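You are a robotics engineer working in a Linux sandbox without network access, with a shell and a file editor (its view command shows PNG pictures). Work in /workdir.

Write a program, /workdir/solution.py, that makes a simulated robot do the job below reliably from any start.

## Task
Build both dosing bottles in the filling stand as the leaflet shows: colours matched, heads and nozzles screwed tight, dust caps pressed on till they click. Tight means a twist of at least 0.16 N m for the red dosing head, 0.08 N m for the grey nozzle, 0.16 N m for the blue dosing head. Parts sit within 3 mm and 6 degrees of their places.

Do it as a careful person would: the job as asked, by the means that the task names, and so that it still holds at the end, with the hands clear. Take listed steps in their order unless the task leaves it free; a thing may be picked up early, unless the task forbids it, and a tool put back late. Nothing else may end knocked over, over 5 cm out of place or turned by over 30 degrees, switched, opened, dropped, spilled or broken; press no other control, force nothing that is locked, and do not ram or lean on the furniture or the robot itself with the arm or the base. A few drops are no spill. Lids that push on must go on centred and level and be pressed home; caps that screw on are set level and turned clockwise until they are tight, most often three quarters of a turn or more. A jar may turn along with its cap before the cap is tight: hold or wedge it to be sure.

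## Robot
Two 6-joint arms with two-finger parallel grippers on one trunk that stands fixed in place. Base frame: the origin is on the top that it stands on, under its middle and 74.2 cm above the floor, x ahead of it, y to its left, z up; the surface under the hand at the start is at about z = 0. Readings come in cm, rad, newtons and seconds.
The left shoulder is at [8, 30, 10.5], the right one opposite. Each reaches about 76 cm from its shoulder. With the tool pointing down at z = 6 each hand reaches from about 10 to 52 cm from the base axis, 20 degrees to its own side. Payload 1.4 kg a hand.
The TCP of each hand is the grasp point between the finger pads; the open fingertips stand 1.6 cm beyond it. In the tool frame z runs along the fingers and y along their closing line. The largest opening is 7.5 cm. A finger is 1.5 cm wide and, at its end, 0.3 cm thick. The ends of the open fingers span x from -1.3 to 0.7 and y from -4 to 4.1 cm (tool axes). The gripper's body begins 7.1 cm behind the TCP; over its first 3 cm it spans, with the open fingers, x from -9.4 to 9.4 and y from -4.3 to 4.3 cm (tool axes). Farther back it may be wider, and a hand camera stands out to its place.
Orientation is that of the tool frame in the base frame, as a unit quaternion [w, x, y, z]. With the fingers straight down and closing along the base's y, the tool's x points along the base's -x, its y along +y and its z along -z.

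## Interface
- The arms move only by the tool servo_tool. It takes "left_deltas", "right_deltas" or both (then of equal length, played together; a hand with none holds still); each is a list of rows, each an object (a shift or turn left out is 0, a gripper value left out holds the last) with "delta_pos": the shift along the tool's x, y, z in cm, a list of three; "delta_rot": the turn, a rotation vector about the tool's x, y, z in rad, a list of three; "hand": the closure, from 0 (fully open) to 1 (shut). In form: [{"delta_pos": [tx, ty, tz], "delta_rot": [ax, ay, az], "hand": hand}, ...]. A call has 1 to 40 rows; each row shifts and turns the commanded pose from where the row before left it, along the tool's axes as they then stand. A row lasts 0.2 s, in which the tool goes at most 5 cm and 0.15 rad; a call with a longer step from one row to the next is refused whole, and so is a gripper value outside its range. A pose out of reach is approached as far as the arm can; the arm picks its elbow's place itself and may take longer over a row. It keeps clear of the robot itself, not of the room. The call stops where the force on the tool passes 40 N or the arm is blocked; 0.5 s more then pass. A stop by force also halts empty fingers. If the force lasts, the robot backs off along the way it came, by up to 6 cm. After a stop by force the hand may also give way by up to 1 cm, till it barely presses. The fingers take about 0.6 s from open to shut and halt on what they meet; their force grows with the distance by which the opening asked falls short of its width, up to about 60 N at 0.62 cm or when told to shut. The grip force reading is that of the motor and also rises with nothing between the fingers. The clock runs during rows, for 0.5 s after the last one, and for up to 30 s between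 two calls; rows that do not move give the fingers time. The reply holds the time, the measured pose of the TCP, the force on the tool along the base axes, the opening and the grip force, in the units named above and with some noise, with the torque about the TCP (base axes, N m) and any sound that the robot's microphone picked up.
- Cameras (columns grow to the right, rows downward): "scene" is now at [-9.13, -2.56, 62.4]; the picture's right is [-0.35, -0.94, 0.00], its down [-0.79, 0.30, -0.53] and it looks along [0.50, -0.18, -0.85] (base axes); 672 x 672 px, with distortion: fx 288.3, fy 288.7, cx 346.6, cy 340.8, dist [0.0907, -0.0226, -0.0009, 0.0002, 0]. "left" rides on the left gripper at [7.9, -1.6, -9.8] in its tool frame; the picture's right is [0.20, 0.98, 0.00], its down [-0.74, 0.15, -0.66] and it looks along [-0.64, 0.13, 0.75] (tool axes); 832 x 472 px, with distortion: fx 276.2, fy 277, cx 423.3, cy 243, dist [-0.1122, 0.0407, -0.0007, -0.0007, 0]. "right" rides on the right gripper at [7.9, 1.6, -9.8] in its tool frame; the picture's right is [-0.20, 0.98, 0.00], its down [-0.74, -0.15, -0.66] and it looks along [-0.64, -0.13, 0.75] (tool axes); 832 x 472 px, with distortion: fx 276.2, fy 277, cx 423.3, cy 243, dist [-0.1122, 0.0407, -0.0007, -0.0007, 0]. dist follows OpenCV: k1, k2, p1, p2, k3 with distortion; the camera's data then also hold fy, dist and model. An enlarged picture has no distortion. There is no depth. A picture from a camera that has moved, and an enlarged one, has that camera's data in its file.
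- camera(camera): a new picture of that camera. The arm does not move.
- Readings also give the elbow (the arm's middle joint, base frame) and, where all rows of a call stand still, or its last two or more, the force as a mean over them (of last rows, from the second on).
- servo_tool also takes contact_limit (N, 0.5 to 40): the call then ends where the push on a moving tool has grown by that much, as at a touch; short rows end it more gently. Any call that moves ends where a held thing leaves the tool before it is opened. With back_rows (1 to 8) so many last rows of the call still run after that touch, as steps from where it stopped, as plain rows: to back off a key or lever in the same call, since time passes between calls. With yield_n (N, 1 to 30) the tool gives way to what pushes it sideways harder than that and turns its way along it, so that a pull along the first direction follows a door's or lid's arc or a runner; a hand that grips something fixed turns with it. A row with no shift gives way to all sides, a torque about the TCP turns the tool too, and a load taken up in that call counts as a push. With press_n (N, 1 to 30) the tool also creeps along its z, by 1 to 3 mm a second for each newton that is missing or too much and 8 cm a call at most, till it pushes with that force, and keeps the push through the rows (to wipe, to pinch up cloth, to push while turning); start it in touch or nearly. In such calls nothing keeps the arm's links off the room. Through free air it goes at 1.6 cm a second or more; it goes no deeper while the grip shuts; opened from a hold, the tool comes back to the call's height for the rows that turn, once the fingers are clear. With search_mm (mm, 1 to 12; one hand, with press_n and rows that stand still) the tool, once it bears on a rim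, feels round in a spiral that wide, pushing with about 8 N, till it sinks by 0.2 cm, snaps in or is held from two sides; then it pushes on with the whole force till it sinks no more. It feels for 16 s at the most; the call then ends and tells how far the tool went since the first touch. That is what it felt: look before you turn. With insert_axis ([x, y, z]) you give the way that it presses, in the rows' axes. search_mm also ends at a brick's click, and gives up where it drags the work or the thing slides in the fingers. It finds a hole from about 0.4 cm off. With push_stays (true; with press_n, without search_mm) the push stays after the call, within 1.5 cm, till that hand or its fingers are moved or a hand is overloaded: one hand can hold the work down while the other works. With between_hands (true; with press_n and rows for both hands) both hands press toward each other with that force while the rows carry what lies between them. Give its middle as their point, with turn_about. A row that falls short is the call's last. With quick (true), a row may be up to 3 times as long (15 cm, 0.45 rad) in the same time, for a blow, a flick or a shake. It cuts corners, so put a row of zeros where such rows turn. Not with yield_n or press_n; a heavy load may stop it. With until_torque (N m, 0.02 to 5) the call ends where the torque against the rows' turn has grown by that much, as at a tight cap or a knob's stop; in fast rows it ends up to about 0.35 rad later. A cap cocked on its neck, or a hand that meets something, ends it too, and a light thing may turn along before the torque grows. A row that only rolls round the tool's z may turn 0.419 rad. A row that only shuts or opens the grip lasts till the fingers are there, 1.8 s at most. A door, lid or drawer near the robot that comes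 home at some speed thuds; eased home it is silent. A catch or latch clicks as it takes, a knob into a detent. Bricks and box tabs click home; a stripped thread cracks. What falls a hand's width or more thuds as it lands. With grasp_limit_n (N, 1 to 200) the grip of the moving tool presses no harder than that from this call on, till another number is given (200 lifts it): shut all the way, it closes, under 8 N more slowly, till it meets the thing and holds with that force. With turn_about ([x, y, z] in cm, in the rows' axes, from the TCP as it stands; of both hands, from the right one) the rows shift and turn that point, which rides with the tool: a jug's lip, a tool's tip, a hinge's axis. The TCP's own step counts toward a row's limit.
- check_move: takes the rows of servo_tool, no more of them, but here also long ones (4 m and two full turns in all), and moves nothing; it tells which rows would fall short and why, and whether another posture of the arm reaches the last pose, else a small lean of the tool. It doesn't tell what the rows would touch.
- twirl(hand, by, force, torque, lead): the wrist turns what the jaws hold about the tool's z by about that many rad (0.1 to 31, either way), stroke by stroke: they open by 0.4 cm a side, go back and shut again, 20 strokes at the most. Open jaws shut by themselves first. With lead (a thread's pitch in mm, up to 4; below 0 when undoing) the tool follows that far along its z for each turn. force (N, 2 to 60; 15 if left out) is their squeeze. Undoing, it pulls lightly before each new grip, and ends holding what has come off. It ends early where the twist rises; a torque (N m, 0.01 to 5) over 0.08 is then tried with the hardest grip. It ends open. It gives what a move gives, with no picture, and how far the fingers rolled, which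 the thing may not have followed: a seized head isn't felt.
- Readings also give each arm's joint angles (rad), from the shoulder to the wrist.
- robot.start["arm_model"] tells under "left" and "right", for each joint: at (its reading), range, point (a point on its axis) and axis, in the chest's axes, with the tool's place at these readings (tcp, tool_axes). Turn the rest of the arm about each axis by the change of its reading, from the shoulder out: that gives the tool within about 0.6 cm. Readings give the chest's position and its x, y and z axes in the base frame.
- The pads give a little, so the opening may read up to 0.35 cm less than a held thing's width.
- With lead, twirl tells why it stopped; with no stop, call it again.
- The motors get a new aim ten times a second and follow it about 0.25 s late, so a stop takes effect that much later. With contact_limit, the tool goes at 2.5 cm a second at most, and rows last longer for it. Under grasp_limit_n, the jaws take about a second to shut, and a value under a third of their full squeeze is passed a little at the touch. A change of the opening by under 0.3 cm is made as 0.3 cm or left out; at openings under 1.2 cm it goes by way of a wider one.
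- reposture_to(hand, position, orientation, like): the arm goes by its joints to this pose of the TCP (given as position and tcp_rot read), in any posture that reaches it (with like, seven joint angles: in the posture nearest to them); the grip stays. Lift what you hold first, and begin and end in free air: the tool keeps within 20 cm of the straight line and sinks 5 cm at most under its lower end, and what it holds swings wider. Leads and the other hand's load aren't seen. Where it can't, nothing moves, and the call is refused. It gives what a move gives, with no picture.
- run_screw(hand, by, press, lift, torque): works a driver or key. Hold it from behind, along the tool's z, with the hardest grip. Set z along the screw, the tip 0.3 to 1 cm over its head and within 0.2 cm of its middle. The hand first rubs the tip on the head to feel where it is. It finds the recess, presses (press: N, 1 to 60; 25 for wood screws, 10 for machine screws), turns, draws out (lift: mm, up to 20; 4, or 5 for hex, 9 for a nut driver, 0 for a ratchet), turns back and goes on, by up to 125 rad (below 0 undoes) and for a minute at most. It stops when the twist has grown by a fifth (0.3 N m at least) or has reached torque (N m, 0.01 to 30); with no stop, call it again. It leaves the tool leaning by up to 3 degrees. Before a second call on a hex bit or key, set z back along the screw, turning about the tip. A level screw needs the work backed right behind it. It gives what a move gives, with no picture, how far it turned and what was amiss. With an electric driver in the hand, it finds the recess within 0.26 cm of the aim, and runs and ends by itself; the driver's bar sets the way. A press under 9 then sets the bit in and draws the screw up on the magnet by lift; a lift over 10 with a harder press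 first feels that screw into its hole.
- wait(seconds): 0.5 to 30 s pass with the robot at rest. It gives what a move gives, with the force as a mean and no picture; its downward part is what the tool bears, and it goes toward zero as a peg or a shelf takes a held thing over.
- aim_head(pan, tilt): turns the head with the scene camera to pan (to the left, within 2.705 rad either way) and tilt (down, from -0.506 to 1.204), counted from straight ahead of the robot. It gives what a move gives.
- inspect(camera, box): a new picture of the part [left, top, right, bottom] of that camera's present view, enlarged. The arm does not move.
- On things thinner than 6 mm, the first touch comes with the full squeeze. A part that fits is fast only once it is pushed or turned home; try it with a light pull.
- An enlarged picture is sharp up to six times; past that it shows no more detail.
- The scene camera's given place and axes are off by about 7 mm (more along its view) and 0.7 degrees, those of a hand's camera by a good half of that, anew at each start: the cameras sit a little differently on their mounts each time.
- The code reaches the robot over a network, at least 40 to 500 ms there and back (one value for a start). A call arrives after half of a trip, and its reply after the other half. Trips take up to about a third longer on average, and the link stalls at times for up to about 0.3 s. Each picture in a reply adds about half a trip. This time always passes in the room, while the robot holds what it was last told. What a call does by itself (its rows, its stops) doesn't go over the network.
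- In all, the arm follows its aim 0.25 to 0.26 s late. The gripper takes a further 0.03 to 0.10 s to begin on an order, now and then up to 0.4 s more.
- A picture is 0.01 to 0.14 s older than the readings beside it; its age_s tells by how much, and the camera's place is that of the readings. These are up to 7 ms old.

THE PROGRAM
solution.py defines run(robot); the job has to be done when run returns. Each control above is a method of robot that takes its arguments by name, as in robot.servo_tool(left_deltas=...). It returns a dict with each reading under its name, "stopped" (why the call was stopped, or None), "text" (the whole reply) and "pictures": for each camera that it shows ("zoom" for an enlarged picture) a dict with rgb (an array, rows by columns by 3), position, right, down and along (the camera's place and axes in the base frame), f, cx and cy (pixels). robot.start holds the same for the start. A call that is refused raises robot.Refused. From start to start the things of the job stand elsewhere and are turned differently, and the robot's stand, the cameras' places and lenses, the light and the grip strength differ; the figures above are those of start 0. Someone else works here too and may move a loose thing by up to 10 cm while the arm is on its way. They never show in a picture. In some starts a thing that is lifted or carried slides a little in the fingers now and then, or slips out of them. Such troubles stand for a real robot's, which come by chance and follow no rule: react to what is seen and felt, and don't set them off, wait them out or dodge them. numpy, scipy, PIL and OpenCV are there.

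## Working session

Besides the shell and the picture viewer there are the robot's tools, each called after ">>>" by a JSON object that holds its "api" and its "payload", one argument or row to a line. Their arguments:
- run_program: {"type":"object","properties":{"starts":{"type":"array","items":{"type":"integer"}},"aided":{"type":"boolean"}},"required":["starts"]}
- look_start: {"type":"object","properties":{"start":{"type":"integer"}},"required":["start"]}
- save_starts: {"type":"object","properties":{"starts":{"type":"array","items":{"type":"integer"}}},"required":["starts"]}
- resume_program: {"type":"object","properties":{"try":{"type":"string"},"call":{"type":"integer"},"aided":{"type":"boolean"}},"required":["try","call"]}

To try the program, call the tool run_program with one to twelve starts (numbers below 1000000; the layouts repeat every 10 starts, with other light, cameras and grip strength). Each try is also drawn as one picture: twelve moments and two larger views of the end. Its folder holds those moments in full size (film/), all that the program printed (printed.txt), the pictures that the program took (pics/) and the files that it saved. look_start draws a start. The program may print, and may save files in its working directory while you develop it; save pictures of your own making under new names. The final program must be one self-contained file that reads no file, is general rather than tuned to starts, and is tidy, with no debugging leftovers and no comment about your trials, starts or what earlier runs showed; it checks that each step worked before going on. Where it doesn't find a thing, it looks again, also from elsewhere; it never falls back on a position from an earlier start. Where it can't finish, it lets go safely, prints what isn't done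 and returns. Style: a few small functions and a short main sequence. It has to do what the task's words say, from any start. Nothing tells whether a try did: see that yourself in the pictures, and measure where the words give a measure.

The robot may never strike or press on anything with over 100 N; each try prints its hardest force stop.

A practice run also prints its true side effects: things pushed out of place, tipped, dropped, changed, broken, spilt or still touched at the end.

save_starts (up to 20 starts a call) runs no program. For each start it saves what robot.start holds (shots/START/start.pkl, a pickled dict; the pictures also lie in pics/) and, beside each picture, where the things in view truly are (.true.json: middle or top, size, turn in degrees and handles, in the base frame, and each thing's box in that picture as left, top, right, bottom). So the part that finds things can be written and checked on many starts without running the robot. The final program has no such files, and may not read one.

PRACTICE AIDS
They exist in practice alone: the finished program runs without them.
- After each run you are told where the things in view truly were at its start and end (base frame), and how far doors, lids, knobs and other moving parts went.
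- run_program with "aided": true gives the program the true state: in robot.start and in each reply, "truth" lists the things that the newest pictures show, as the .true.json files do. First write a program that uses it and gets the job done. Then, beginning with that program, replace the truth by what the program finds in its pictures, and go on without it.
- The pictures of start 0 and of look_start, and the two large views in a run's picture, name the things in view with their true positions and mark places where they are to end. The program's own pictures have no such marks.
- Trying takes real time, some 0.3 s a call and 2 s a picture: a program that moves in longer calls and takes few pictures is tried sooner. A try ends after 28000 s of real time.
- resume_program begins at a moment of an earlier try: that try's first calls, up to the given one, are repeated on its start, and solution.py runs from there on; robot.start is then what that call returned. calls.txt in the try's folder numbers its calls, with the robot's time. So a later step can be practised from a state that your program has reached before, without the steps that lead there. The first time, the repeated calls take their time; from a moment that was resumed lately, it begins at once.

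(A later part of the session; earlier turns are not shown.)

>>> {"api": "run_program", "payload": {
  "starts": [100,101,102,103,104,105,106,107,108,109],
  "aided": true
}}

```text
start 100: the program ran to its end; ended at 500 s after 288 calls; force stops 0; side effects: dh guide1 is still touched; picture: runs/036_start100/film.png
truly, at the start (base frame, cm): filling stand middle [23.2, -17.7, 1.4], turned -76.0 degrees; iron oxide bottle middle [17.3, 16.9, 5.0], turned -91.0 degrees; pin guide middle [10.5, 4.9, 1.5], turned -91.0 degrees; dosing pin middle [17.4, 10.9, 3.0], turned -91.0 degrees; hanger collar middle [10.7, 16.9, 0.8], turned -91.0 degrees; cobalt oxide bottle middle [23.9, -55.3, 5.0], turned -88.0 degrees; pin guide middle [16.9, -43.6, 1.5], turned -88.0 degrees; dosing pin middle [23.9, -49.4, 3.0], turned -88.0 degrees; hanger collar middle [17.3, -55.6, 0.8], turned -88.0 degrees; red dosing head middle [17.1, -1.1, 3.1], turned 89.0 degrees; grey nozzle middle [10.5, -1.1, 1.7], turned 89.0 degrees; red dust cap middle [10.6, 10.9, 2.5], turned 89.0 degrees; blue dosing head middle [23.3, -37.4, 3.1], turned 92.0 degrees; grey nozzle middle [16.7, -37.6, 1.7], turned 92.0 degrees; blue dust cap middle [17.1, -49.6, 2.5], turned 92.0 degrees; towel middle [32.5, 38.2, 1.7], its own corners [[28.6, 30.9, 0.1], [24.9, 40.5, 0.1], [29.6, 52.8, 0.1], [45.9, 35.1, 0.1]], 34% lying open
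truly, at the end (base frame, cm): filling stand middle [23.2, -17.7, 1.4], turned -76.0 degrees; iron oxide bottle middle [21.9, -12.2, 5.4], turned -114.0 degrees; pin guide middle [21.9, -12.2, 10.1], turned -77.0 degrees; dosing pin middle [17.4, 10.9, 3.0], turned -91.0 degrees; hanger collar middle [10.7, 16.9, 0.8], turned -91.0 degrees; cobalt oxide bottle middle [9.7, -0.3, 2.4], turned -62.0 degrees; pin guide middle [16.9, -43.6, 4.3], turned -75.0 degrees; hanger collar middle [17.3, -55.6, 0.8], turned -88.0 degrees; red dosing head middle [17.1, -1.1, 3.1], turned 89.0 degrees; grey nozzle middle [11.7, -3.6, 1.7], turned 94.0 degrees; red dust cap middle [10.6, 10.9, 2.5], turned 89.0 degrees; blue dosing head middle [23.3, -37.4, 3.1], turned 92.0 degrees; grey nozzle middle [16.7, -37.6, 1.7], turned 92.0 degrees; blue dust cap middle [17.1, -49.6, 2.5], turned 92.0 degrees; beige head tray middle [20.4, -46.5, 1.0], turned -88.0 degrees; towel middle [32.5, 38.2, 1.7], its own corners [[28.6, 30.9, 0.1], [24.9, 40.5, 0.1], [29.6, 52.8, 0.1], [45.9, 35.1, 0.1]], 34% lying open
gave up the right arm stopped short (out of reach)

start 101: the program ran to its end; ended at 1838 s after 1255 calls; force stops 0; side effects: none; picture: runs/036_start101/film.png
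truly, at the start (base frame, cm): filling stand middle [17.4, 1.5, 1.4], turned -111.0 degrees; iron oxide bottle middle [23.7, 38.0, 5.0], turned -87.0 degrees; pin guide middle [17.8, 25.6, 1.5], turned -87.0 degrees; dosing pin middle [24.3, 32.0, 3.0], turned -87.0 degrees; hanger collar middle [17.1, 37.6, 0.8], turned -87.0 degrees; cobalt oxide bottle middle [22.3, -34.3, 5.0], turned -90.0 degrees; pin guide middle [15.7, -22.2, 1.5], turned -90.0 degrees; dosing pin middle [22.5, -28.3, 3.0], turned -90.0 degrees; red dosing head middle [24.7, 20.0, 3.1], turned 93.0 degrees; grey nozzle middle [18.2, 19.7, 1.7], turned 93.0 degrees; red dust cap middle [17.5, 31.6, 2.5], turned 93.0 degrees; blue dosing head middle [22.4, -16.3, 3.1], turned 90.0 degrees; grey nozzle middle [15.8, -16.2, 1.7], turned 90.0 degrees; blue dust cap middle [15.7, -28.2, 2.5], turned 90.0 degrees; grey head tray middle [21.0, 28.8, 1.0], turned -87.0 degrees; beige head tray middle [19.1, -25.2, 1.0], turned -90.0 degrees
truly, at the end (base frame, cm): filling stand middle [17.4, 1.5, 1.4], turned -111.0 degrees; iron oxide bottle middle [19.4, 6.8, 5.4], turned -114.0 degrees; hanger collar middle [19.4, 6.8, 11.2], turned 35.0 degrees; cobalt oxide bottle middle [15.5, -3.7, 5.4], turned 124.0 degrees; hanger collar middle [15.5, -3.7, 11.2], turned -31.0 degrees; red dosing head middle [19.4, 6.8, 11.5], turned 118.0 degrees; red dust cap middle [19.4, 6.8, 13.8], turned -4.0 degrees; blue dosing head middle [15.5, -3.7, 11.5], turned -127.0 degrees; grey nozzle middle [15.5, -3.7, 14.3], turned 11.0 degrees; blue dust cap middle [15.5, -3.7, 13.8], turned 179.0 degrees; grey head tray middle [21.0, 28.8, 1.0], turned -87.0 degrees; towel middle [32.5, 58.2, 1.7], its own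 corners [[28.6, 50.9, 0.1], [24.9, 60.5, 0.1], [29.6, 72.8, 0.1], [45.9, 55.1, 0.1]], 34% lying open; beige head tray middle [19.1, -25.2, 1.0], turned -90.0 degrees; blue lab t-shirt middle [23.5, -77.1, 3.9], its own corners (two of the hem, then the upper outer ends) [[37.1, -81.5, 0.0], [23.5, -78.9, -0.1], [32.1, -69.4, 0.1], [30.5, -85.0, -0.1]], the middle of its top edge [9.5, -76.2, 0.7], 13% lying open

start 102: the program ran to its end; ended at 757 s after 477 calls; force stops 0; side effects: none; picture: runs/036_start102/film.png
truly, at the start (base frame, cm): filling stand middle [23.7, -39.5, 1.4], turned -78.0 degrees; iron oxide bottle middle [21.8, -2.6, 5.0], turned -85.0 degrees; pin guide middle [16.3, -15.1, 1.5], turned -85.0 degrees; dosing pin middle [22.5, -8.5, 3.0], turned -85.0 degrees; hanger collar middle [15.2, -3.2, 0.8], turned -85.0 degrees; cobalt oxide bottle middle [18.9, -76.1, 5.0], turned -93.0 degrees; pin guide middle [12.9, -63.8, 1.5], turned -93.0 degrees; dosing pin middle [19.4, -70.2, 3.0], turned -93.0 degrees; hanger collar middle [12.3, -75.8, 0.8], turned -93.0 degrees; red dosing head middle [23.4, -20.5, 3.1], turned 95.0 degrees; grey nozzle middle [16.8, -21.1, 1.7], turned 95.0 degrees; red dust cap middle [15.8, -9.1, 2.5], turned 95.0 degrees; blue dosing head middle [19.8, -58.2, 3.1], turned 87.0 degrees; grey nozzle middle [13.2, -57.8, 1.7], turned 87.0 degrees; blue dust cap middle [12.6, -69.8, 2.5], turned 87.0 degrees; towel middle [32.5, 18.2, 1.7], its own corners [[28.6, 10.9, 0.1], [24.9, 20.5, 0.1], [29.6, 32.8, 0.1], [45.9, 15.1, 0.1]], 34% lying open
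truly, at the end (base frame, cm): filling stand middle [23.7, -39.5, 1.4], turned -78.0 degrees; iron oxide bottle middle [22.4, -34.1, 5.4], turned -157.0 degrees; pin guide middle [22.4, -34.1, 10.1], turned -178.0 degrees; dosing pin middle [22.5, -8.5, 3.0], turned -85.0 degrees; hanger collar middle [14.8, -1.4, 0.8], turned -91.0 degrees; cobalt oxide bottle middle [16.0, -9.8, 4.2], turned 36.0 degrees; pin guide middle [12.7, -63.7, 1.5], turned -86.0 degrees; dosing pin middle [19.4, -70.2, 3.0], turned -93.0 degrees; hanger collar middle [12.3, -75.8, 0.8], turned -93.0 degrees; red dosing head middle [23.4, -20.5, 3.1], turned 95.0 degrees; grey nozzle middle [16.8, -21.4, 1.7], turned 95.0 degrees; red dust cap middle [15.8, -4.7, 2.6], turned 107.0 degrees; blue dosing head middle [19.8, -58.2, 3.1], turned 87.0 degrees; grey nozzle middle [13.2, -57.8, 1.7], turned 87.0 degrees; blue dust cap middle [12.6, -69.8, 2.5], turned 87.0 degrees; beige head tray middle [16.1, -67.0, 1.0], turned -93.0 degrees
gave up the guide or its place cannot be made out

start 103: the program ran to its end; ended at 653 s after 345 calls; force stops 0; side effects: dh guide0 is still touched; picture: runs/036_start103/film.png
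truly, at the start (base frame, cm): filling stand middle [21.6, -38.4, 1.4], turned -122.0 degrees; iron oxide bottle middle [21.0, -2.6, 5.0], turned -84.0 degrees; pin guide middle [15.6, -15.2, 1.5], turned -84.0 degrees; dosing pin middle [21.8, -8.6, 3.0], turned -84.0 degrees; hanger collar middle [14.5, -3.3, 0.8], turned -84.0 degrees; cobalt oxide bottle middle [19.0, -75.0, 5.0], turned -103.0 degrees; pin guide middle [15.2, -61.8, 1.5], turned -103.0 degrees; dosing pin middle [20.5, -69.2, 3.0], turned -103.0 degrees; hanger collar middle [12.6, -73.5, 0.8], turned -103.0 degrees; red dosing head middle [22.8, -20.6, 3.1], turned 96.0 degrees; grey nozzle middle [16.2, -21.2, 1.7], turned 96.0 degrees; red dust cap middle [15.0, -9.3, 2.5], turned 96.0 degrees; blue dosing head middle [23.0, -57.4, 3.1], turned 77.0 degrees; grey nozzle middle [16.5, -55.9, 1.7], turned 77.0 degrees; blue dust cap middle [13.9, -67.7, 2.5], turned 77.0 degrees; dosing bottle leaflet middle [44.6, -28.7, 13.3], turned -90.0 degrees
truly, at the end (base frame, cm): filling stand middle [21.6, -38.4, 1.4], turned -122.0 degrees; iron oxide bottle middle [24.8, -33.3, 5.6], turned -153.0 degrees; pin guide middle [15.8, -14.6, 2.4], turned -12.0 degrees; dosing pin middle [21.8, -8.6, 3.0], turned -84.0 degrees; hanger collar middle [14.5, -3.3, 0.8], turned -84.0 degrees; cobalt oxide bottle middle [17.3, -21.7, 2.4], turned -7.0 degrees; red dosing head middle [22.8, -20.6, 3.1], turned 96.0 degrees; grey nozzle middle [20.5, -22.7, 1.7], turned 105.0 degrees; red dust cap middle [15.0, -9.3, 2.5], turned 96.0 degrees; blue dosing head middle [23.0, -57.4, 3.1], turned 77.0 degrees; grey head tray middle [18.7, -11.9, 1.0], turned -84.0 degrees; dosing bottle leaflet middle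 [44.6, -28.7, 13.3], turned -90.0 degrees; towel middle [32.5, 18.2, 1.7], its own corners [[28.6, 10.9, 0.1], [24.9, 20.5, 0.1], [29.6, 32.8, 0.1], [45.9, 15.1, 0.1]], 34% lying open
gave up the right arm stopped short (out of reach)

start 104: the program ran to its end; ended at 816 s after 415 calls; force stops 0; side effects: none; picture: runs/036_start104/film.png
truly, at the start (base frame, cm): filling stand middle [19.5, -36.3, 1.4], turned -101.0 degrees; iron oxide bottle middle [20.8, -1.9, 5.0], turned -89.0 degrees; pin guide middle [14.5, -14.0, 1.5], turned -89.0 degrees; dosing pin middle [21.2, -7.9, 3.0], turned -89.0 degrees; hanger collar middle [14.2, -2.0, 0.8], turned -89.0 degrees; cobalt oxide bottle middle [18.2, -74.8, 5.0], turned -97.0 degrees; pin guide middle [13.1, -62.1, 1.5], turned -97.0 degrees; dosing pin middle [19.1, -68.9, 3.0], turned -97.0 degrees; hanger collar middle [11.6, -74.0, 0.8], turned -97.0 degrees; red dosing head middle [21.3, -19.9, 3.1], turned 91.0 degrees; grey nozzle middle [14.7, -20.0, 1.7], turned 91.0 degrees; red dust cap middle [14.4, -8.0, 2.5], turned 91.0 degrees; blue dosing head middle [20.4, -57.0, 3.1], turned 83.0 degrees; grey nozzle middle [13.8, -56.1, 1.7], turned 83.0 degrees; blue dust cap middle [12.4, -68.0, 2.5], turned 83.0 degrees; towel middle [32.5, 18.2, 1.7], its own corners [[28.6, 10.9, 0.1], [24.9, 20.5, 0.1], [29.6, 32.8, 0.1], [45.9, 15.1, 0.1]], 34% lying open
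truly, at the end (base frame, cm): filling stand middle [19.5, -36.3, 1.4], turned -101.0 degrees; iron oxide bottle middle [20.5, -30.8, 5.4], turned 174.0 degrees; pin guide middle [20.5, -30.8, 10.1], turned -161.0 degrees; dosing pin middle [21.2, -7.9, 3.0], turned -89.0 degrees; hanger collar middle [14.2, -2.0, 0.8], turned -89.0 degrees; cobalt oxide bottle middle [18.6, -20.6, 2.4], turned 35.0 degrees; pin guide middle [13.1, -62.1, 1.5], turned -103.0 degrees; dosing pin middle [19.1, -68.9, 3.0], turned -97.0 degrees; hanger collar middle [11.6, -74.0, 0.8], turned -97.0 degrees; red dosing head middle [23.3, -21.5, 3.1], turned 112.0 degrees; grey nozzle middle [14.3, -20.3, 1.7], turned 90.0 degrees; red dust cap middle [14.4, -8.0, 2.5], turned 91.0 degrees; blue dosing head middle [20.4, -57.0, 3.1], turned 83.0 degrees; grey nozzle middle [13.8, -56.1, 1.7], turned 83.0 degrees; blue dust cap middle [12.4, -68.0, 2.5], turned 83.0 degrees; beige head tray middle [16.1, -65.5, 1.0], turned -97.0 degrees
gave up the guide or its place cannot be made out

start 105: the program ran to its end; ended at 664 s after 406 calls; force stops 0; side effects: none; picture: runs/036_start105/film.png
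truly, at the start (base frame, cm): filling stand middle [23.9, -30.3, 1.4], turned -94.0 degrees; iron oxide bottle middle [17.3, 8.0, 5.0], turned -87.0 degrees; pin guide middle [11.3, -4.3, 1.5], turned -87.0 degrees; dosing pin middle [17.8, 2.0, 3.0], turned -87.0 degrees; hanger collar middle [10.7, 7.7, 0.8], turned -87.0 degrees; cobalt oxide bottle middle [21.8, -65.8, 5.0], turned -97.0 degrees; pin guide middle [16.6, -53.2, 1.5], turned -97.0 degrees; dosing pin middle [22.7, -59.9, 3.0], turned -97.0 degrees; hanger collar middle [15.3, -65.1, 0.8], turned -97.0 degrees; red dosing head middle [18.2, -10.0, 3.1], turned 93.0 degrees; grey nozzle middle [11.6, -10.3, 1.7], turned 93.0 degrees; red dust cap middle [11.0, 1.7, 2.5], turned 93.0 degrees; blue dosing head middle [23.9, -48.0, 3.1], turned 83.0 degrees; grey nozzle middle [17.3, -47.2, 1.7], turned 83.0 degrees; blue dust cap middle [16.0, -59.1, 2.5], turned 83.0 degrees; towel middle [32.5, 28.2, 1.7], its own corners [[28.6, 20.9, 0.1], [24.9, 30.5, 0.1], [29.6, 42.8, 0.1], [45.9, 25.1, 0.1]], 34% lying open
truly, at the end (base frame, cm): filling stand middle [23.9, -30.3, 1.4], turned -94.0 degrees; iron oxide bottle middle [24.3, -24.7, 5.4], turned -142.0 degrees; pin guide middle [24.3, -24.7, 10.1], turned -147.0 degrees; dosing pin middle [17.8, 2.0, 3.0], turned -87.0 degrees; hanger collar middle [10.7, 7.8, 0.8], turned -87.0 degrees; cobalt oxide bottle middle [11.2, 2.3, 2.4], turned -158.0 degrees; pin guide middle [17.0, -53.3, 1.5], turned -89.0 degrees; hanger collar middle [15.3, -65.1, 0.8], turned -97.0 degrees; red dosing head middle [18.2, -10.0, 3.1], turned 93.0 degrees; grey nozzle middle [11.6, -10.3, 1.7], turned 93.0 degrees; red dust cap middle [13.8, 5.3, 2.5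], turned 70.0 degrees; blue dosing head middle [23.9, -48.0, 3.1], turned 83.0 degrees; grey nozzle middle [17.3, -47.2, 1.7], turned 83.0 degrees; blue dust cap middle [16.0, -59.1, 2.5], turned 83.0 degrees; beige head tray middle [19.7, -56.5, 1.0], turned -97.0 degrees; towel middle [32.5, 28.2, 1.7], its own corners [[28.6, 20.9, 0.1], [24.9, 30.5, 0.1], [29.6, 42.8, 0.1], [45.9, 25.1, 0.1]], 34% lying open
gave up the guide or its place cannot be made out

start 106: the program ran to its end; ended at 701 s after 407 calls; force stops 0; side effects: none; picture: runs/036_start106/film.png
truly, at the start (base frame, cm): filling stand middle [23.3, -28.9, 1.4], turned -91.0 degrees; iron oxide bottle middle [23.7, 5.9, 5.0], turned -98.0 degrees; pin guide middle [15.5, -5.1, 1.5], turned -98.0 degrees; dosing pin middle [23.1, -0.1, 3.0], turned -98.0 degrees; hanger collar middle [17.2, 6.8, 0.8], turned -98.0 degrees; cobalt oxide bottle middle [21.1, -63.5, 5.0], turned -88.0 degrees; pin guide middle [14.0, -51.8, 1.5], turned -88.0 degrees; dosing pin middle [21.0, -57.5, 3.0], turned -88.0 degrees; hanger collar middle [14.5, -63.8, 0.8], turned -88.0 degrees; red dosing head middle [21.2, -11.9, 3.1], turned 82.0 degrees; grey nozzle middle [14.6, -11.0, 1.7], turned 82.0 degrees; red dust cap middle [16.4, 0.9, 2.5], turned 82.0 degrees; blue dosing head middle [20.4, -45.5, 3.1], turned 92.0 degrees; grey nozzle middle [13.8, -45.8, 1.7], turned 92.0 degrees; blue dust cap middle [14.2, -57.8, 2.5], turned 92.0 degrees; towel middle [32.5, 28.2, 1.7], its own corners [[28.6, 20.9, 0.1], [24.9, 30.5, 0.1], [29.6, 42.8, 0.1], [45.9, 25.1, 0.1]], 34% lying open
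truly, at the end (base frame, cm): filling stand middle [23.3, -28.9, 1.4], turned -91.0 degrees; iron oxide bottle middle [23.5, -23.3, 5.4], turned -139.0 degrees; pin guide middle [23.4, -23.3, 10.1], turned -145.0 degrees; dosing pin middle [23.1, -0.1, 3.0], turned -98.0 degrees; hanger collar middle [17.2, 6.8, 0.8], turned -98.0 degrees; cobalt oxide bottle middle [12.7, -11.5, 2.4], turned -13.0 degrees; pin guide middle [14.0, -52.0, 1.5], turned -89.0 degrees; dosing pin middle [21.0, -57.5, 3.0], turned -88.0 degrees; hanger collar middle [14.5, -63.8, 0.8], turned -88.0 degrees; red dosing head middle [21.2, -12.0, 3.1], turned 82.0 degrees; grey nozzle middle [17.8, -14.0, 1.7], turned 89.0 degrees; red dust cap middle [16.4, 0.9, 2.5], turned 82.0 degrees; blue dosing head middle [20.4, -45.5, 3.1], turned 92.0 degrees; grey nozzle middle [13.8, -45.8, 1.7], turned 92.0 degrees; blue dust cap middle [14.2, -57.8, 2.5], turned 92.0 degrees; beige head tray middle [17.5, -54.7, 1.0], turned -88.0 degrees
gave up the guide or its place cannot be made out

start 107: the program ran to its end; ended at 714 s after 421 calls; force stops 0; side effects: none; picture: runs/036_start107/film.png
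truly, at the start (base frame, cm): filling stand middle [22.5, -39.4, 1.4], turned -88.0 degrees; iron oxide bottle middle [23.1, -1.9, 5.0], turned -87.0 degrees; pin guide middle [17.1, -14.2, 1.5], turned -87.0 degrees; dosing pin middle [23.6, -7.9, 3.0], turned -87.0 degrees; hanger collar middle [16.5, -2.2, 0.8], turned -87.0 degrees; cobalt oxide bottle middle [24.3, -73.6, 5.0], turned -88.0 degrees; pin guide middle [17.2, -61.9, 1.5], turned -88.0 degrees; dosing pin middle [24.3, -67.6, 3.0], turned -88.0 degrees; hanger collar middle [17.7, -73.9, 0.8], turned -88.0 degrees; red dosing head middle [24.0, -19.9, 3.1], turned 93.0 degrees; grey nozzle middle [17.4, -20.2, 1.7], turned 93.0 degrees; red dust cap middle [16.8, -8.2, 2.5], turned 93.0 degrees; blue dosing head middle [23.6, -55.7, 3.1], turned 92.0 degrees; grey nozzle middle [17.0, -55.9, 1.7], turned 92.0 degrees; blue dust cap middle [17.5, -67.9, 2.5], turned 92.0 degrees; dosing bottle leaflet middle [50.3, -33.5, 13.3], turned -88.0 degrees
truly, at the end (base frame, cm): filling stand middle [22.5, -39.4, 1.4], turned -88.0 degrees; iron oxide bottle middle [22.3, -33.8, 5.4], turned -172.0 degrees; pin guide middle [22.2, -33.7, 10.1], turned -151.0 degrees; dosing pin middle [23.6, -7.9, 3.0], turned -87.0 degrees; hanger collar middle [16.6, -2.2, 0.8], turned -87.0 degrees; cobalt oxide bottle middle [15.8, -21.4, 2.9], turned -59.0 degrees; pin guide middle [17.6, -62.0, 1.5], turned -94.0 degrees; dosing pin middle [24.3, -67.6, 3.0], turned -88.0 degrees; hanger collar middle [17.7, -73.9, 0.8], turned -88.0 degrees; red dosing head middle [24.0, -19.9, 3.1], turned 93.0 degrees; grey nozzle middle [18.9, -22.7, 1.7], turned 100.0 degrees; red dust cap middle [16.8, -8.2, 2.5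], turned 93.0 degrees; blue dosing head middle [23.6, -55.7, 3.1], turned 92.0 degrees; grey nozzle middle [17.0, -55.9, 1.7], turned 92.0 degrees; blue dust cap middle [17.5, -67.9, 2.5], turned 92.0 degrees; beige head tray middle [20.7, -64.8, 1.0], turned -88.0 degrees
gave up the guide or its place cannot be made out

start 108: the program ran to its end; ended at 635 s after 391 calls; force stops 0; side effects: none; picture: runs/036_start108/film.png
truly, at the start (base frame, cm): filling stand middle [20.1, -37.6, 1.4], turned -85.0 degrees; iron oxide bottle middle [20.0, -1.3, 5.0], turned -84.0 degrees; pin guide middle [14.6, -13.9, 1.5], turned -84.0 degrees; dosing pin middle [20.8, -7.2, 3.0], turned -84.0 degrees; hanger collar middle [13.4, -1.9, 0.8], turned -84.0 degrees; cobalt oxide bottle middle [16.6, -72.2, 5.0], turned -90.0 degrees; pin guide middle [9.9, -60.3, 1.5], turned -90.0 degrees; dosing pin middle [16.7, -66.2, 3.0], turned -90.0 degrees; hanger collar middle [10.0, -72.3, 0.8], turned -90.0 degrees; red dosing head middle [21.8, -19.2, 3.1], turned 96.0 degrees; grey nozzle middle [15.2, -19.8, 1.7], turned 96.0 degrees; red dust cap middle [14.0, -7.9, 2.5], turned 96.0 degrees; blue dosing head middle [16.4, -54.2, 3.1], turned 90.0 degrees; grey nozzle middle [9.8, -54.3, 1.7], turned 90.0 degrees; blue dust cap middle [9.9, -66.3, 2.5], turned 90.0 degrees; dosing bottle leaflet middle [46.6, -31.8, 13.3], turned -100.0 degrees
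truly, at the end (base frame, cm): filling stand middle [20.1, -37.6, 1.4], turned -85.0 degrees; iron oxide bottle middle [19.6, -32.0, 5.4], turned -170.0 degrees; pin guide middle [19.5, -32.0, 10.1], turned 168.0 degrees; dosing pin middle [20.8, -7.2, 3.0], turned -84.0 degrees; hanger collar middle [13.2, -0.8, 0.8], turned -79.0 degrees; cobalt oxide bottle middle [12.9, -8.5, 2.4], turned 17.0 degrees; pin guide middle [9.7, -60.2, 1.5], turned -91.0 degrees; dosing pin middle [16.7, -66.2, 3.0], turned -90.0 degrees; hanger collar middle [10.0, -72.3, 0.8], turned -90.0 degrees; red dosing head middle [21.8, -19.2, 3.1], turned 96.0 degrees; grey nozzle middle [15.2, -20.1, 1.7], turned 96.0 degrees; red dust cap middle [15.8, -3.3, 2.5], turned 126.0 degrees; blue dosing head middle [16.4, -54.2, 3.1], turned 90.0 degrees; grey nozzle middle [9.8, -54.3, 1.7], turned 90.0 degrees; blue dust cap middle [9.9, -66.3, 2.5], turned 90.0 degrees; beige head tray middle [13.3, -63.3, 1.0], turned -90.0 degrees
gave up the guide or its place cannot be made out

start 109: the program ran to its end; ended at 633 s after 314 calls; force stops 0; side effects: none; picture: runs/036_start109/film.png
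truly, at the start (base frame, cm): filling stand middle [24.2, -36.5, 1.4], turned -115.0 degrees; iron oxide bottle middle [21.0, -1.9, 5.0], turned -88.0 degrees; pin guide middle [14.7, -14.0, 1.5], turned -88.0 degrees; dosing pin middle [21.4, -7.9, 3.0], turned -88.0 degrees; hanger collar middle [14.4, -2.0, 0.8], turned -88.0 degrees; cobalt oxide bottle middle [18.6, -74.9, 5.0], turned -102.0 degrees; pin guide middle [14.6, -61.8, 1.5], turned -102.0 degrees; dosing pin middle [20.0, -69.0, 3.0], turned -102.0 degrees; hanger collar middle [12.2, -73.5, 0.8], turned -102.0 degrees; red dosing head middle [21.5, -19.8, 3.1], turned 92.0 degrees; grey nozzle middle [14.9, -20.0, 1.7], turned 92.0 degrees; red dust cap middle [14.6, -8.0, 2.5], turned 92.0 degrees; blue dosing head middle [22.3, -57.2, 3.1], turned 78.0 degrees; grey nozzle middle [15.8, -55.9, 1.7], turned 78.0 degrees; blue dust cap middle [13.4, -67.7, 2.5], turned 78.0 degrees; dosing bottle leaflet middle [46.4, -32.1, 13.3], turned -93.0 degrees
truly, at the end (base frame, cm): filling stand middle [24.2, -36.5, 1.4], turned -115.0 degrees; iron oxide bottle middle [26.7, -31.1, 5.6], turned -156.0 degrees; pin guide middle [14.6, -13.9, 1.5], turned -103.0 degrees; dosing pin middle [21.4, -7.9, 3.0], turned -88.0 degrees; hanger collar middle [14.4, -2.1, 0.8], turned -88.0 degrees; cobalt oxide bottle middle [22.3, -16.5, 2.4], turned 70.0 degrees; red dosing head middle [21.6, -20.6, 3.1], turned 92.0 degrees; grey nozzle middle [15.0, -20.0, 1.7], turned 92.0 degrees; red dust cap middle [14.6, -8.1, 2.5], turned 92.0 degrees; blue dosing head middle [22.3, -57.2, 3.1], turned 78.0 degrees; grey head tray middle [18.1, -11.0, 1.0], turned -88.0 degrees; dosing bottle leaflet middle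 [46.4, -32.1, 13.3], turned -93.0 degrees; towel middle [32.5, 18.2, 1.7], its own corners [[28.6, 10.9, 0.1], [24.9, 20.5, 0.1], [29.6, 32.8, 0.1], [45.9, 15.1, 0.1]], 34% lying open
gave up the guide has been moved
```

```bash
cd /workdir && grep -n -E ">> mount blue bottle" -A45 runs/036_start105/log.txt | cut -c1-230
```

```text
98: 159  277.5 >> mount blue bottle
99- 159  277.5 >> pick blue bottle
100- 160  277.5    choose_grip [0.18 0.  ]
101- 162  286.6    glide  miss [-0.45  0.1   0.14] tcp [ 21.75 -65.67  13.04] F [-1.2  2.4 -1.7] Mz 0.04 open 6.29
102- 164  286.6 fit bottle 0.63 [0.11 0.16 0.01] [ 0.1 -0.4] | fingers 0.89 cam [-0.005 -0.099  0.15   0.005 -0.001 -0.001]
103- 164  286.6    sight None [ 22.31 -65.66   0.41] tcp [ 21.74 -65.68  12.82] F [-1.2  2.4 -1.7] Mz 0.04 open 6.29 | bottle d[0.08 0.08] z0.4 t0 y-97.0
104- 165  288.8    glide  miss [0.13 0.01 0.03] tcp [ 22.34 -65.4   11.85] F [ 1.2 -2.6  0.4] Mz -0.04 open 6.29
105- 166  292.0    glide  miss [-0.14 -0.01  0.15] tcp [ 22.07 -65.42   5.63] F [1.7 0.1 0.9] Mz 0.01 open 6.29
106- 168  292.0 fit bottle 0.71 [0.01 0.1  0.01] [-0.  -0.4] | fingers 0.65 cam [-0.001 -0.044  0.065  0.002 -0.001 -0.   ]
107- 168  292.0    sight None [ 22.11 -65.66   0.42] tcp [ 22.07 -65.43   5.56] F [1.7 0.1 0.9] Mz 0.01 open 6.29 | bottle d[0.27 0.09] z0.4 t0 y-97.0
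108- 169  294.2    glide  miss [0.05 0.13 0.08] tcp [ 22.07 -65.29   5.07] F [0.  0.4 0.9] Mz -0.01 open 6.29
109- 174  299.4    settle miss [-0.    0.04  0.12]
110- 175  301.5    grip tcp [ 22.02 -65.37   5.12] F [-0.1  0.8 -0.2] Mz -0.03 open 3.88
111- 176  303.8    glide  miss [-0.14  0.3  -0.59] tcp [ 21.89 -65.07   7.03] F [ 0.6  0.1 -2.7] Mz 0.01 open 3.88 foot 2.32
112- 176  303.8 >> insert blue bottle
113- 179  310.7    glide  miss [-0.01  0.16  0.04] tcp [ 24.47 -35.4    8.84] F [ 0.4 -0.7  0.1] Mz -0.01 open 3.88 foot 4.14
114- 182  311.6 fit bottle 0.70 [-0.03  0.01  0.07] [ 0.1 -0.3] | nothing 0.00 [0. 0. 0.] [0. 0.] | stand 0.76 | bottle 0.69 [-0.01 -0.06  0.03] [-0.3  0.2] | fingers 1.00 cam [ 0.058 -0.109  0.037 -0.001 -0.002 -0.001]
115- 182  311.6 fit bottle 0.71 [-0.03  0.01  0.07] [ 0.1 -0.3] | nothing 0.00 [0. 0. 0.] [0. 0.] | stand 0.76 | bottle 0.69 [-0.01 -0.06  0.03] [-0.2  0.2] | fingers 1.00 cam [ 0.058 -0.109  0.037 -0.001 -0.002 -0.001]
116- 182  311.6    look_at_stack held [ 0.557  0.009  4.613 -0.005  0.179  0.004] foot-axis [-0.01  0.23  4.13] | bottle d[-0.    0.27] z4.1 t1 y-49.0
117- 183  314.2    glide  miss [-0.07 -0.02  0.03] tcp [ 24.45 -35.59   7.87] F [ 1.   0.2 -0.6] Mz -0.05 open 3.88 foot 3.23
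118- 185  314.2 fit bottle 0.67 [-0.01  0.01  0.  ] [0.1 0. ] | nothing 0.00 [0. 0. 0.] [0. 0.] | stand 0.79 | bottle 0.71 [-0.02 -0.08  0.04] [-0.3  0.3] | fingers 1.00 cam [ 0.059 -0.063  0.047 -0.001 -0.003  0.   ]
119- 185  314.2 fit bottle 0.36 [-0.26  0.08  0.  ] [1.1 3.7] | nothing 0.00 [0. 0. 0.] [0. 0.] | stand 0.82 | bottle 0.71 [-0.02 -0.08  0.04] [-0.3  0.3] | fingers 1.00 cam [ 0.056 -0.063  0.046 -0.    -0.003  0.   ]
120- 185  314.2    look_at_stack held [ 0.565  0.022  4.61  -0.007  0.179  0.004] foot-axis [-0.06 -0.01  3.23] | bottle d[-0.01 -0.03] z3.2 t0 y-49.0
121- 188  318.3    settle miss [-0.02  0.    0.05]
122- 189  319.6    dip foot [ 24.66 -35.65   2.34] tcp [ 24.6  -35.62   6.99] F [-0.4 -0.2 -1.7] Mz 0.00 open 3.88
123- 190  322.1    glide  miss [-0.08  0.03  0.34] tcp [ 24.44 -35.55   5.53] F [ 0.3 -0.4  3.6] Mz -0.03 open 3.88 foot 0.89
124- 192  322.1 fit bottle 0.70 [-0.01 -0.    0.  ] [0.  0.1] | nothing 0.00 [0. 0. 0.] [0. 0.] | stand 0.88 | bottle 1.00 [-0.02 -0.11  0.03] [-0.4  0. ] | fingers 0.98 cam [ 0.043 -0.07   0.055 -0.002 -0.002  0.   ]
125- 192  322.1 RESTING bottle out/side/up [-0.09  0.    0.08] Fz 3.6 bottle d[-0.01 -0.03] z0.8 t0 y-49.0
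126- 195  326.6    glide  miss [0. 0. 0.] tcp [ 24.44 -35.56   5.6 ] F [-0.6 -0.5 -0.5] Mz 0.02 open 6.29
127- 197  326.6 fit bottle 0.70 [-0.01 -0.06  0.09] [ 0.3 -0.3] | nothing 0.00 [0. 0. 0.] [0. 0.] | stand 0.77 | bottle 0.90 [-0.01 -0.13  0.04] [-0.5  0. ] | fingers 0.71 cam [ 0.032 -0.072  0.054 -0.002 -0.002 -0.   ]
128- 197  326.6    is_seated True | bottle d[-0.01  0.07] z0.8 t0 y-49.0
129- 197  326.6 >> photos
130- 197  326.6 >> mount red guide
131- 197  326.6 >> pick red guide
132- 198  326.6    choose_grip [0.18 0.  ]
133- 200  336.5    glide  miss [-0.17 -0.05 -0.11] tcp [13.29 -3.9   9.05] F [-0.7  0.5 -0.8] Mz -0.04 open 3.90
134- 202  336.5 fit guide 0.18 [-0.    0.03  0.  ] [0. 0.] | fingers 0.65 cam [-0.    -0.003 -0.002  0.    -0.    -0.   ]
135- 202  336.5 !! TROUBLE in sight the guide has been moved
136- 202  336.5 !! TROUBLE in pick the guide has been moved
137- 202  336.5 !! TROUBLE in mount the guide has been moved
138- 202  336.5 >> free_hand guide
139- 205  340.6    glide  miss [-0.   -0.01  0.  ] tcp [13.29 -3.92  9.06] F [0. 0. 0.] Mz 0.02 open 3.90
140- 208  345.2    glide  miss [ 0.04 -0.26 -0.03] tcp [15.42 -3.09 14.81] F [-1.5 -1.9 -0.7] Mz -0.04 open 7.49
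141- 209  346.6    glide  miss [-0.03  0.06 -0.01] tcp [15.35 -2.78 13.33] F [-0.4  1.3  1.3] Mz 0.02 open 7.49
142- 213  352.9    glide  miss [ 0.   -0.13  0.01] tcp [17.76 -4.1  14.85] F [0.5 1.9 0. ] Mz -0.04 open 7.49
143- 214  354.4    glide  miss [ 0.05  0.05 -0.02] tcp [17.81 -3.91 13.32] F [0.4 0.8 0.2] Mz 0.07 open 7.49
```

```bash
cd /workdir && grep -E "!!|RESTING|is_seated|NOT SEATED|>> mount|cpu" runs/036_start101/log.txt | cut -c1-200
```

```text
 206  323.2 >> mount red bottle
 251  372.4 RESTING bottle out/side/up [-0.09  0.04  0.09] Fz 1.8 bottle d[0.01 0.09] z0.8 t0 y-170.0
 256  376.1    is_seated True | bottle d[-0.09  0.1 ] z0.8 t0 y-170.0
 259  387.4 >> mount blue bottle
 313  444.4 RESTING bottle out/side/up [-0.12 -0.06  0.05] Fz 3.2 bottle d[-0.01 -0.09] z0.8 t1 y12.0
 318  448.1    is_seated True | bottle d[-0.01 -0.09] z0.8 t0 y12.0
 321  460.1 >> mount red guide
 361  501.3 RESTING guide out/side/up [ 0.01 -0.01 -0.07] Fz 1.9  guide d[-0.09  0.1 ] z9.0 t0 y-157.0
 366  505.0    is_seated True | bottle d[-0.09  0.1 ] z0.8 t0 y-170.0; guide d[-0.09  0.1 ] z9.0 t0 y-157.0
 369  515.7 >> mount blue guide
 400  551.2 RESTING guide out/side/up [-0.    0.01 -0.01] Fz 2.4  guide d[-0.01 -0.09] z9.0 t0 y-30.0
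 405  555.0    is_seated True | bottle d[-0.01 -0.09] z0.8 t0 y12.0; guide d[-0.01 -0.09] z9.0 t0 y-30.0
 408  566.5 >> mount red pin
 440  603.7 RESTING pin out/side/up [-0.04 -0.01 -0.01] Fz 2.7  pin d[-0.09  0.1 ] z8.6 t0 y-153.0
 445  607.5    is_seated True | bottle d[-0.09  0.1 ] z0.8 t0 y-170.0; guide d[-0.09  0.1 ] z9.0 t0 y-156.0; pin d[-0.09  0.1 ] z8.6 t0 y-153.0
 448  618.4 >> mount blue pin
 478  654.8 RESTING pin out/side/up [-0.02  0.01 -0.03] Fz 1.8  pin d[-0.11 -0.18] z8.6 t0 y-9.0
 483  658.6    is_seated True | bottle d[-0.01 -0.09] z0.8 t0 y12.0; guide d[-0.11 -0.18] z9.0 t0 y-31.0; pin d[-0.11 -0.18] z8.6 t0 y-9.0
 486  670.3 >> mount red head
 495  683.2 !! TROUBLE in sight the head has been moved
 495  683.2 !! TROUBLE in pick the head has been moved
 495  683.2 !! TROUBLE in mount the head has been moved
 514  710.6 >> mount red head
 545  746.4 RESTING head out/side/up [-0.04  0.01 -0.04] Fz 2.8  head d[-0.09  0.2 ] z9.4 t1 y61.0
 619  883.3    is_seated True | bottle d[0.01 0.09] z0.8 t0 y9.0; guide d[0.11 0.08] z9.0 t0 y22.0; pin d[ 0.   -0.01] z8.6 t0 y25.0; head d[0.01 0.09] z8.8 t0 y-119.0
 622  894.4 >> mount blue head
 651  931.2 RESTING head out/side/up [-0.05 -0.01 -0.  ] Fz 3.5  head d[-0.12 -0.28] z9.4 t1 y120.0
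 724 1066.6    is_seated True | bottle d[-0.1   0.02] z0.8 t0 y-168.0; guide d[-0.1  -0.08] z9.0 t0 y148.0; pin d[-0.1  -0.08] z8.6 t0 y168.0; head d[-0.1   0.01] z8.8 t0 y-59.0
 727 1078.8 >> mount red collar
 761 1119.1 RESTING collar out/side/up [ 0.09  0.   -0.15] Fz 0.1  head d[0.01 0.09] z8.8 t0 y-119.0
 766 1122.9    is_seated True | bottle d[0.01 0.09] z0.8 t0 y9.0; guide d[0.11 0.08] z9.0 t0 y22.0; pin d[ 0.1  -0.02] z8.6 t0 y25.0; collar d[0.01 0.09] z10.8 t0 y159.0; head d[0.01 0.09] z8.8 t0 y-1
 775 1139.9 >> mount blue collar
 814 1179.8 RESTING collar out/side/up [ 0.04  0.   -0.12] Fz 2.2  head d[-0.1   0.01] z8.8 t0 y-59.0
 819 1183.6    is_seated True | bottle d[-0.1   0.01] z0.8 t0 y-168.0; guide d[-0.1  -0.09] z9.0 t0 y148.0; pin d[-0.1  -0.09] z8.6 t0 y168.0; collar d[-0.2  -0.08] z10.8 t0 y37.0; head d[-0.1   0.01]
 828 1201.3 >> mount red nozzle
 879 1252.3 RESTING nozzle out/side/up [ 0.27  0.03 -0.21] Fz 2.3  nozzle d[-0.08  0.3 ] z13.5 t1 y58.0
 969 1422.5    is_seated True | bottle d[0.01 0.09] z0.8 t0 y-114.0; guide d[0.01 0.09] z9.0 t0 y-104.0; pin d[0.01 0.09] z8.6 t0 y-102.0; collar d[0.01 0.09] z10.8 t0 y35.0; head d[0.01 0.09] z8.8 t0
 978 1442.0 >> mount blue nozzle
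 984 1452.9 !! TROUBLE in sight the nozzle has been moved
 984 1452.9 !! TROUBLE in pick the nozzle has been moved
 984 1452.9 !! TROUBLE in mount the nozzle has been moved
1002 1480.0 >> mount blue nozzle
1044 1524.0 RESTING nozzle out/side/up [ 0.24 -0.07 -0.19] Fz 2.1  nozzle d[-0.22 -0.28] z13.5 t1 y79.0
1131 1689.4    is_seated True | bottle d[0.1 0. ] z0.8 t0 y124.0; guide d[0.1 0. ] z9.0 t0 y81.0; pin d[ 0.2 -0. ] z8.6 t0 y102.0; collar d[0.1 0. ] z10.8 t0 y-31.0; head d[0.1 0. ] z8.8 t0 y-128.0; n
1140 1708.0 >> mount red cap
1174 1745.4 RESTING cap out/side/up [-0.12  0.    0.07] Fz 3.7  cap d[0.01 0.09] z11.8 t0 y-4.0
   !! call 1177 heard snap
1182 1753.3    is_seated True | bottle d[0.01 0.09] z0.8 t0 y-114.0; guide d[0.01 0.09] z9.0 t0 y-104.0; pin d[0.11 0.08] z8.6 t0 y-102.0; collar d[0.01 0.09] z10.8 t0 y35.0; head d[0.01 0.09] z8.8 t0
1191 1770.5 >> mount blue cap
1236 1808.9 RESTING cap out/side/up [-0.09  0.02  0.13] Fz 3.7  cap d[ 0.1 -0.1] z11.8 t0 y178.0
   !! call 1239 heard snap
1244 1816.8    is_seated True | bottle d[0.1 0. ] z0.8 t0 y124.0; guide d[0.1 0. ] z9.0 t0 y81.0; pin d[0.1 0. ] z8.6 t0 y102.0; collar d[0.1 0. ] z10.8 t0 y-31.0; head d[0.1 0. ] z8.8 t0 y-127.0; noz
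1255 1837.6 cpu 93
```

```bash
cd /workdir && sed -n 143,215p runs/036_start105/log.txt | cut -c1-250
```

```text
 214  354.4    glide  miss [ 0.05  0.05 -0.02] tcp [17.81 -3.91 13.32] F [0.4 0.8 0.2] Mz 0.07 open 7.49
 218  363.8    glide  miss [ 0.12 -0.19  0.03] tcp [13.19 -2.31 14.87] F [ 0.6 -0.8 -0.4] Mz 0.04 open 7.49
 219  365.3    glide  miss [-0.12  0.02 -0.1 ] tcp [12.96 -2.09 13.24] F [1.4 1.8 1. ] Mz -0.02 open 7.49
 220  365.3    survey head [20.2 -9.5] cap [16.3  5.6] guide [13.7 -4.1] collar [13.2  8.3] nozzle [13.6 -9.7] pin [20.2  2.3]
 220  365.3 >> mount red guide
 220  365.3 >> pick red guide
 221  365.3    choose_grip [0.18 0.  ]
 223  374.7    glide  miss [-0.15  0.01  0.1 ] tcp [13.47 -4.38  9.26] F [-0.4  0.2  1.7] Mz 0.03 open 3.69
 225  374.7 fit guide 0.88 [ 0.07  0.08 -0.  ] [ 0.1 -0.1] | fingers 0.93 cam [-0.     0.003 -0.007  0.     0.     0.   ]
 225  374.7    sight None [13.65 -4.15  0.4 ] tcp [13.47 -4.38  9.27] F [-0.4  0.2  1.7] Mz 0.03 open 3.69 | guide d[-0.19 -0.11] z0.4 t0 y-85.0
 226  376.8    glide  miss [ 0.08 -0.    0.17] tcp [13.68 -4.41  8.44] F [-0.6 -0.6  0.9] Mz -0.02 open 3.69
 227  379.4    glide  miss [-0.08  0.07  0.15] tcp [13.51 -4.34  4.17] F [0.6 0.3 1.8] Mz -0.01 open 3.69
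 229  379.4 fit guide 0.88 [-0.02  0.06 -0.  ] [ 0.1 -0.1] | fingers 0.61 cam [-0.003  0.01  -0.01   0.     0.     0.   ]
 229  379.4    sight None [13.62 -4.19  0.4 ] tcp [13.52 -4.34  4.18] F [0.6 0.3 1.8] Mz -0.01 open 3.69 | guide d[-0.17 -0.07] z0.4 t0 y-85.0
 230  381.7    glide  miss [ 0.04 -0.02  0.11] tcp [13.61 -4.47  3.63] F [-0.5  0.4  0. ] Mz 0.00 open 3.69
 231  382.6    settle miss [ 0.04 -0.    0.13]
 232  384.6    grip tcp [13.59 -4.44  3.65] F [ 0.8  0.4 -0.6] Mz -0.01 open 1.23
 233  386.7    glide  miss [-0.11 -0.35 -0.18] tcp [13.49 -4.79  5.96] F [ 1.   0.2 -0.6] Mz -0.01 open 1.23 foot 2.71
 233  386.7 >> insert red guide
 236  393.9    glide  miss [-0.12 -0.18 -0.11] tcp [ 25.43 -24.82  14.38] F [ 0.4 -0.7 -0.1] Mz 0.01 open 1.23 foot 11.13
 239  394.8 fit guide 0.89 [0.02 0.   0.01] [ 0.1 -0.1] | bottle 0.62 [-0.02  0.05  0.01] [-0.3  0.1] | stand 1.00 | bottle 0.12 [-0.05 -0.03 -0.  ] [ 0.1 -0.3] | fingers 0.66 cam [-0.05  -0.043  0.087  0.001 -0.    -0.   ]
 239  394.8 fit guide 0.90 [0.02 0.   0.01] [ 0.2 -0.1] | bottle 0.61 [-0.02  0.05  0.01] [-0.3  0.1] | stand 1.00 | bottle 0.13 [-0.05 -0.03 -0.  ] [ 0.1 -0.3] | fingers 0.66 cam [-0.05  -0.043  0.087  0.001 -0.    -0.   ]
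 239  394.8    look_at_stack held [ 0.324  0.008  3.233 -0.001  0.184 -0.001] foot-axis [-0.15 -0.24 11.01] | bottle d[-0.04  0.02] z0.8 t0 y-142.0; guide d[-0.34 -0.17] z11.1 t1 y-148.0
 240  397.5    glide  miss [ 0.07 -0.01 -0.01] tcp [ 25.71 -24.68  13.64] F [1.2 0.5 0.6] Mz 0.00 open 1.23 foot 10.40
 242  397.5 fit guide 0.91 [ 0. -0.  0.] [ 0.1 -0. ] | bottle 0.63 [-0.06  0.02  0.01] [-0.5  0.1] | stand 0.96 | bottle 0.08 [-0.05 -0.02 -0.  ] [ 0.2 -0.1] | fingers 0.65 cam [-0.041 -0.047  0.053  0.002 -0.     0.001]
 242  397.5 fit guide 0.91 [-0. -0.  0.] [ 0.2 -0. ] | bottle 0.63 [-0.06  0.02  0.01] [-0.5  0.1] | stand 0.96 | bottle 0.09 [-0.05 -0.02 -0.  ] [ 0.2 -0.1] | fingers 0.65 cam [-0.041 -0.047  0.053  0.002 -0.     0.001]
 242  397.5    look_at_stack held [ 0.324  0.01   3.231 -0.002  0.183 -0.001] foot-axis [ 0.1  -0.1  10.34] | bottle d[-0.02 -0.03] z0.8 t0 y-142.0; guide d[-0.02 -0.13] z10.4 t0 y-148.0
 247  403.6    settle miss [ 0.    0.02 -0.01]
 248  404.9    dip foot [ 25.85 -24.54   9.43] tcp [ 25.77 -24.58  12.67] F [-0.3 -0.3 -1.1] Mz -0.01 open 1.23
 249  406.5    glide  miss [-0.03 -0.05  0.22] tcp [ 25.6  -24.66  12.22] F [ 0.4 -0.3  3.5] Mz 0.00 open 1.23 foot 8.98
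 251  406.5 fit guide 0.90 [-0.01 -0.   -0.  ] [0.  0.1] | bottle 0.81 [-0.    0.02  0.03] [-0.5 -0.1] | stand 1.00 | bottle 0.06 [0.   0.05 0.  ] [-0.3  0.2] | fingers 0.62 cam [-0.022 -0.062  0.074 -0.    -0.001  0.   ]
 251  406.5 RESTING guide out/side/up [ 0.01 -0.04 -0.06] Fz 3.5  guide d[0.01 0.03] z9.0 t0 y-147.0
 254  410.9    glide  miss [0. 0. 0.] tcp [ 25.61 -24.62  12.3 ] F [ 0.2 -0.7 -0.2] Mz 0.00 open 3.63
 256  410.9 fit guide 0.92 [0.02 0.06 0.  ] [-0.2  0.1] | bottle 0.75 [-0.01  0.02  0.02] [-0.5  0.1] | stand 1.00 | bottle 0.07 [0.05 0.03 0.  ] [-0.2  0.3] | fingers 0.82 cam [-0.032 -0.065  0.081 -0.001 -0.001  0.   ]
 256  410.9    is_seated True | bottle d[0.01 0.03] z0.8 t0 y-142.0; guide d[0.01 0.03] z9.0 t0 y-147.0
 256  410.9 >> photos
 256  410.9 >> mount blue guide
 256  410.9 >> pick blue guide
 257  410.9    choose_grip [0.18 0.  ]
 259  419.5    glide  miss [-0.13  0.11 -0.04] tcp [ 17.18 -52.57   9.12] F [-0.1  0.6  1.5] Mz 0.04 open 3.63
 261  419.5 fit guide 0.89 [ 0.07 -0.04 -0.  ] [-0.1 -0.1] | fingers 0.90 cam [-0.003  0.002 -0.004  0.    -0.    -0.   ]
 261  419.5    sight None [ 17.28 -52.66   0.4 ] tcp [ 17.18 -52.57   9.13] F [-0.1  0.6  1.5] Mz 0.04 open 3.63 | guide d[ 0.19 -0.2 ] z0.4 t0 y-97.0
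 262  421.6    glide  miss [ 0.02 -0.    0.05] tcp [ 17.21 -52.42   8.18] F [ 0.5 -1.1  0.8] Mz -0.04 open 3.63
 263  424.1    glide  miss [ 0.   -0.13  0.14] tcp [ 17.19 -52.54   4.16] F [0.3 0.  0.8] Mz 0.00 open 3.63
 265  424.1 fit guide 0.89 [ 0.01 -0.03  0.  ] [-0.1  0.1] | fingers 0.98 cam [-0.001 -0.008  0.009  0.     0.     0.   ]
 265  424.1    sight None [ 17.29 -52.79   0.4 ] tcp [ 17.2  -52.54   4.14] F [0.3 0.  0.8] Mz 0.00 open 3.63 | guide d[ 0.17 -0.07] z0.4 t0 y-97.0
 266  426.3    glide  miss [ 0.03 -0.04  0.18] tcp [ 17.23 -52.58   3.7 ] F [ 0.8 -0.1  2.1] Mz 0.01 open 3.63
 269  429.3    settle miss [0.01 0.01 0.02]
 270  432.4    grip tcp [ 17.21 -52.54   3.54] F [-0.2  0.1 -1. ] Mz 0.01 open 1.25
 271  434.7    glide  miss [-0.11  0.2  -0.22] tcp [ 17.11 -52.33   5.83] F [-0.6 -0.3 -0.9] Mz 0.01 open 1.23 foot 2.68
 271  434.7 >> insert blue guide
 274  441.0    glide  miss [-0.07  0.21 -0.09] tcp [ 24.45 -35.37  14.29] F [1.1 0.  0.4] Mz -0.03 open 1.23 foot 11.14
 277  441.9 fit guide 0.91 [-0.03  0.   -0.  ] [-0.  -0.2] | bottle 0.11 [0.04 0.   0.  ] [-0.3  0.2] | stand 0.94 | guide* 0.71 [ 0.02  0.07 -0.01] [0.1 0.6] | fingers 0.55 cam [ 0.012  0.047  0.036  0.001 -0.002 -0.   ]
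 277  441.9 fit guide 0.91 [-0.05  0.    0.01] [-0.  -0.5] | bottle 0.09 [0.05 0.01 0.  ] [-0.2  0.2] | stand 0.94 | guide* 0.71 [ 0.02  0.07 -0.01] [0.  0.6] | fingers 0.57 cam [ 0.013  0.049  0.035  0.001 -0.002 -0.   ]
 277  441.9 !! TROUBLE in look_at_stack the guide or its place cannot be made out
 277  441.9 !! TROUBLE in insert the guide or its place cannot be made out
 277  441.9 !! TROUBLE in mount the guide or its place cannot be made out
 277  441.9 >> free_hand guide
 279  449.7    glide  miss [-0.16 -0.05  0.05] tcp [ 17.04 -52.59   4.59] F [0.8 0.7 1.4] Mz 0.04 open 1.23 foot 1.45
 280  451.6    glide  miss [ 0.03 -0.09  0.06] tcp [ 17.23 -52.63   3.6 ] F [-0.5 -0.3  1.3] Mz -0.05 open 1.23 foot 0.46
 283  456.8    glide  miss [-0.13  0.19 -0.23] tcp [ 17.09 -52.43   8.54] F [-0.4  0.6 -1.3] Mz 0.00 open 3.65
 286  461.4    glide  miss [-0.08  0.26 -0.05] tcp [ 18.77 -53.77  14.79] F [-1.   1.8 -1.1] Mz -0.05 open 7.50
 287  462.8    glide  miss [-0.11 -0.01 -0.13] tcp [ 18.74 -54.03  13.2 ] F [ 0.6 -1.   0.5] Mz 0.00 open 7.50
 291  469.1    glide  miss [-0.1   0.17  0.07] tcp [ 16.72 -56.34  14.9 ] F [-0.6  1.7 -1.5] Mz -0.02 open 7.50
 292  470.6    glide  miss [-0.04  0.09  0.06] tcp [ 16.78 -56.42  13.4 ] F [0.3 0.3 0.7] Mz -0.02 open 7.50
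 296  479.7    glide  miss [-0.1   0.12 -0.1 ] tcp [ 20.04 -54.08  14.74] F [ 0.3  0.2 -1.3] Mz 0.03 open 7.50
 297  481.2    glide  miss [0.08 0.02 0.1 ] tcp [ 20.22 -54.18  13.43] F [ 0.7 -1.6  0.3] Mz -0.02 open 7.50
 298  481.2    survey head [ 24.6 -47.9] cap [ 16.4 -58.7] guide [ 17.3 -52.9] collar [ 15.5 -64.5] nozzle [ 18.1 -46.9] pin [ 23.1 -59.7]
 298  481.2 >> mount blue guide
 298  481.2 >> pick blue guide
 299  481.2    choose_grip [0.18 0.  ]
 301  490.1    glide  miss [ 0.09 -0.01  0.05] tcp [ 17.33 -52.66   9.21] F [ 0.  -0.5 -0.5] Mz -0.01 open 3.70
 303  490.1 fit guide 0.90 [ 0.09 -0.    0.  ] [ 0.  -0.1] | fingers 0.83 cam [-0.004 -0.007  0.005  0.    -0.    -0.   ]
```

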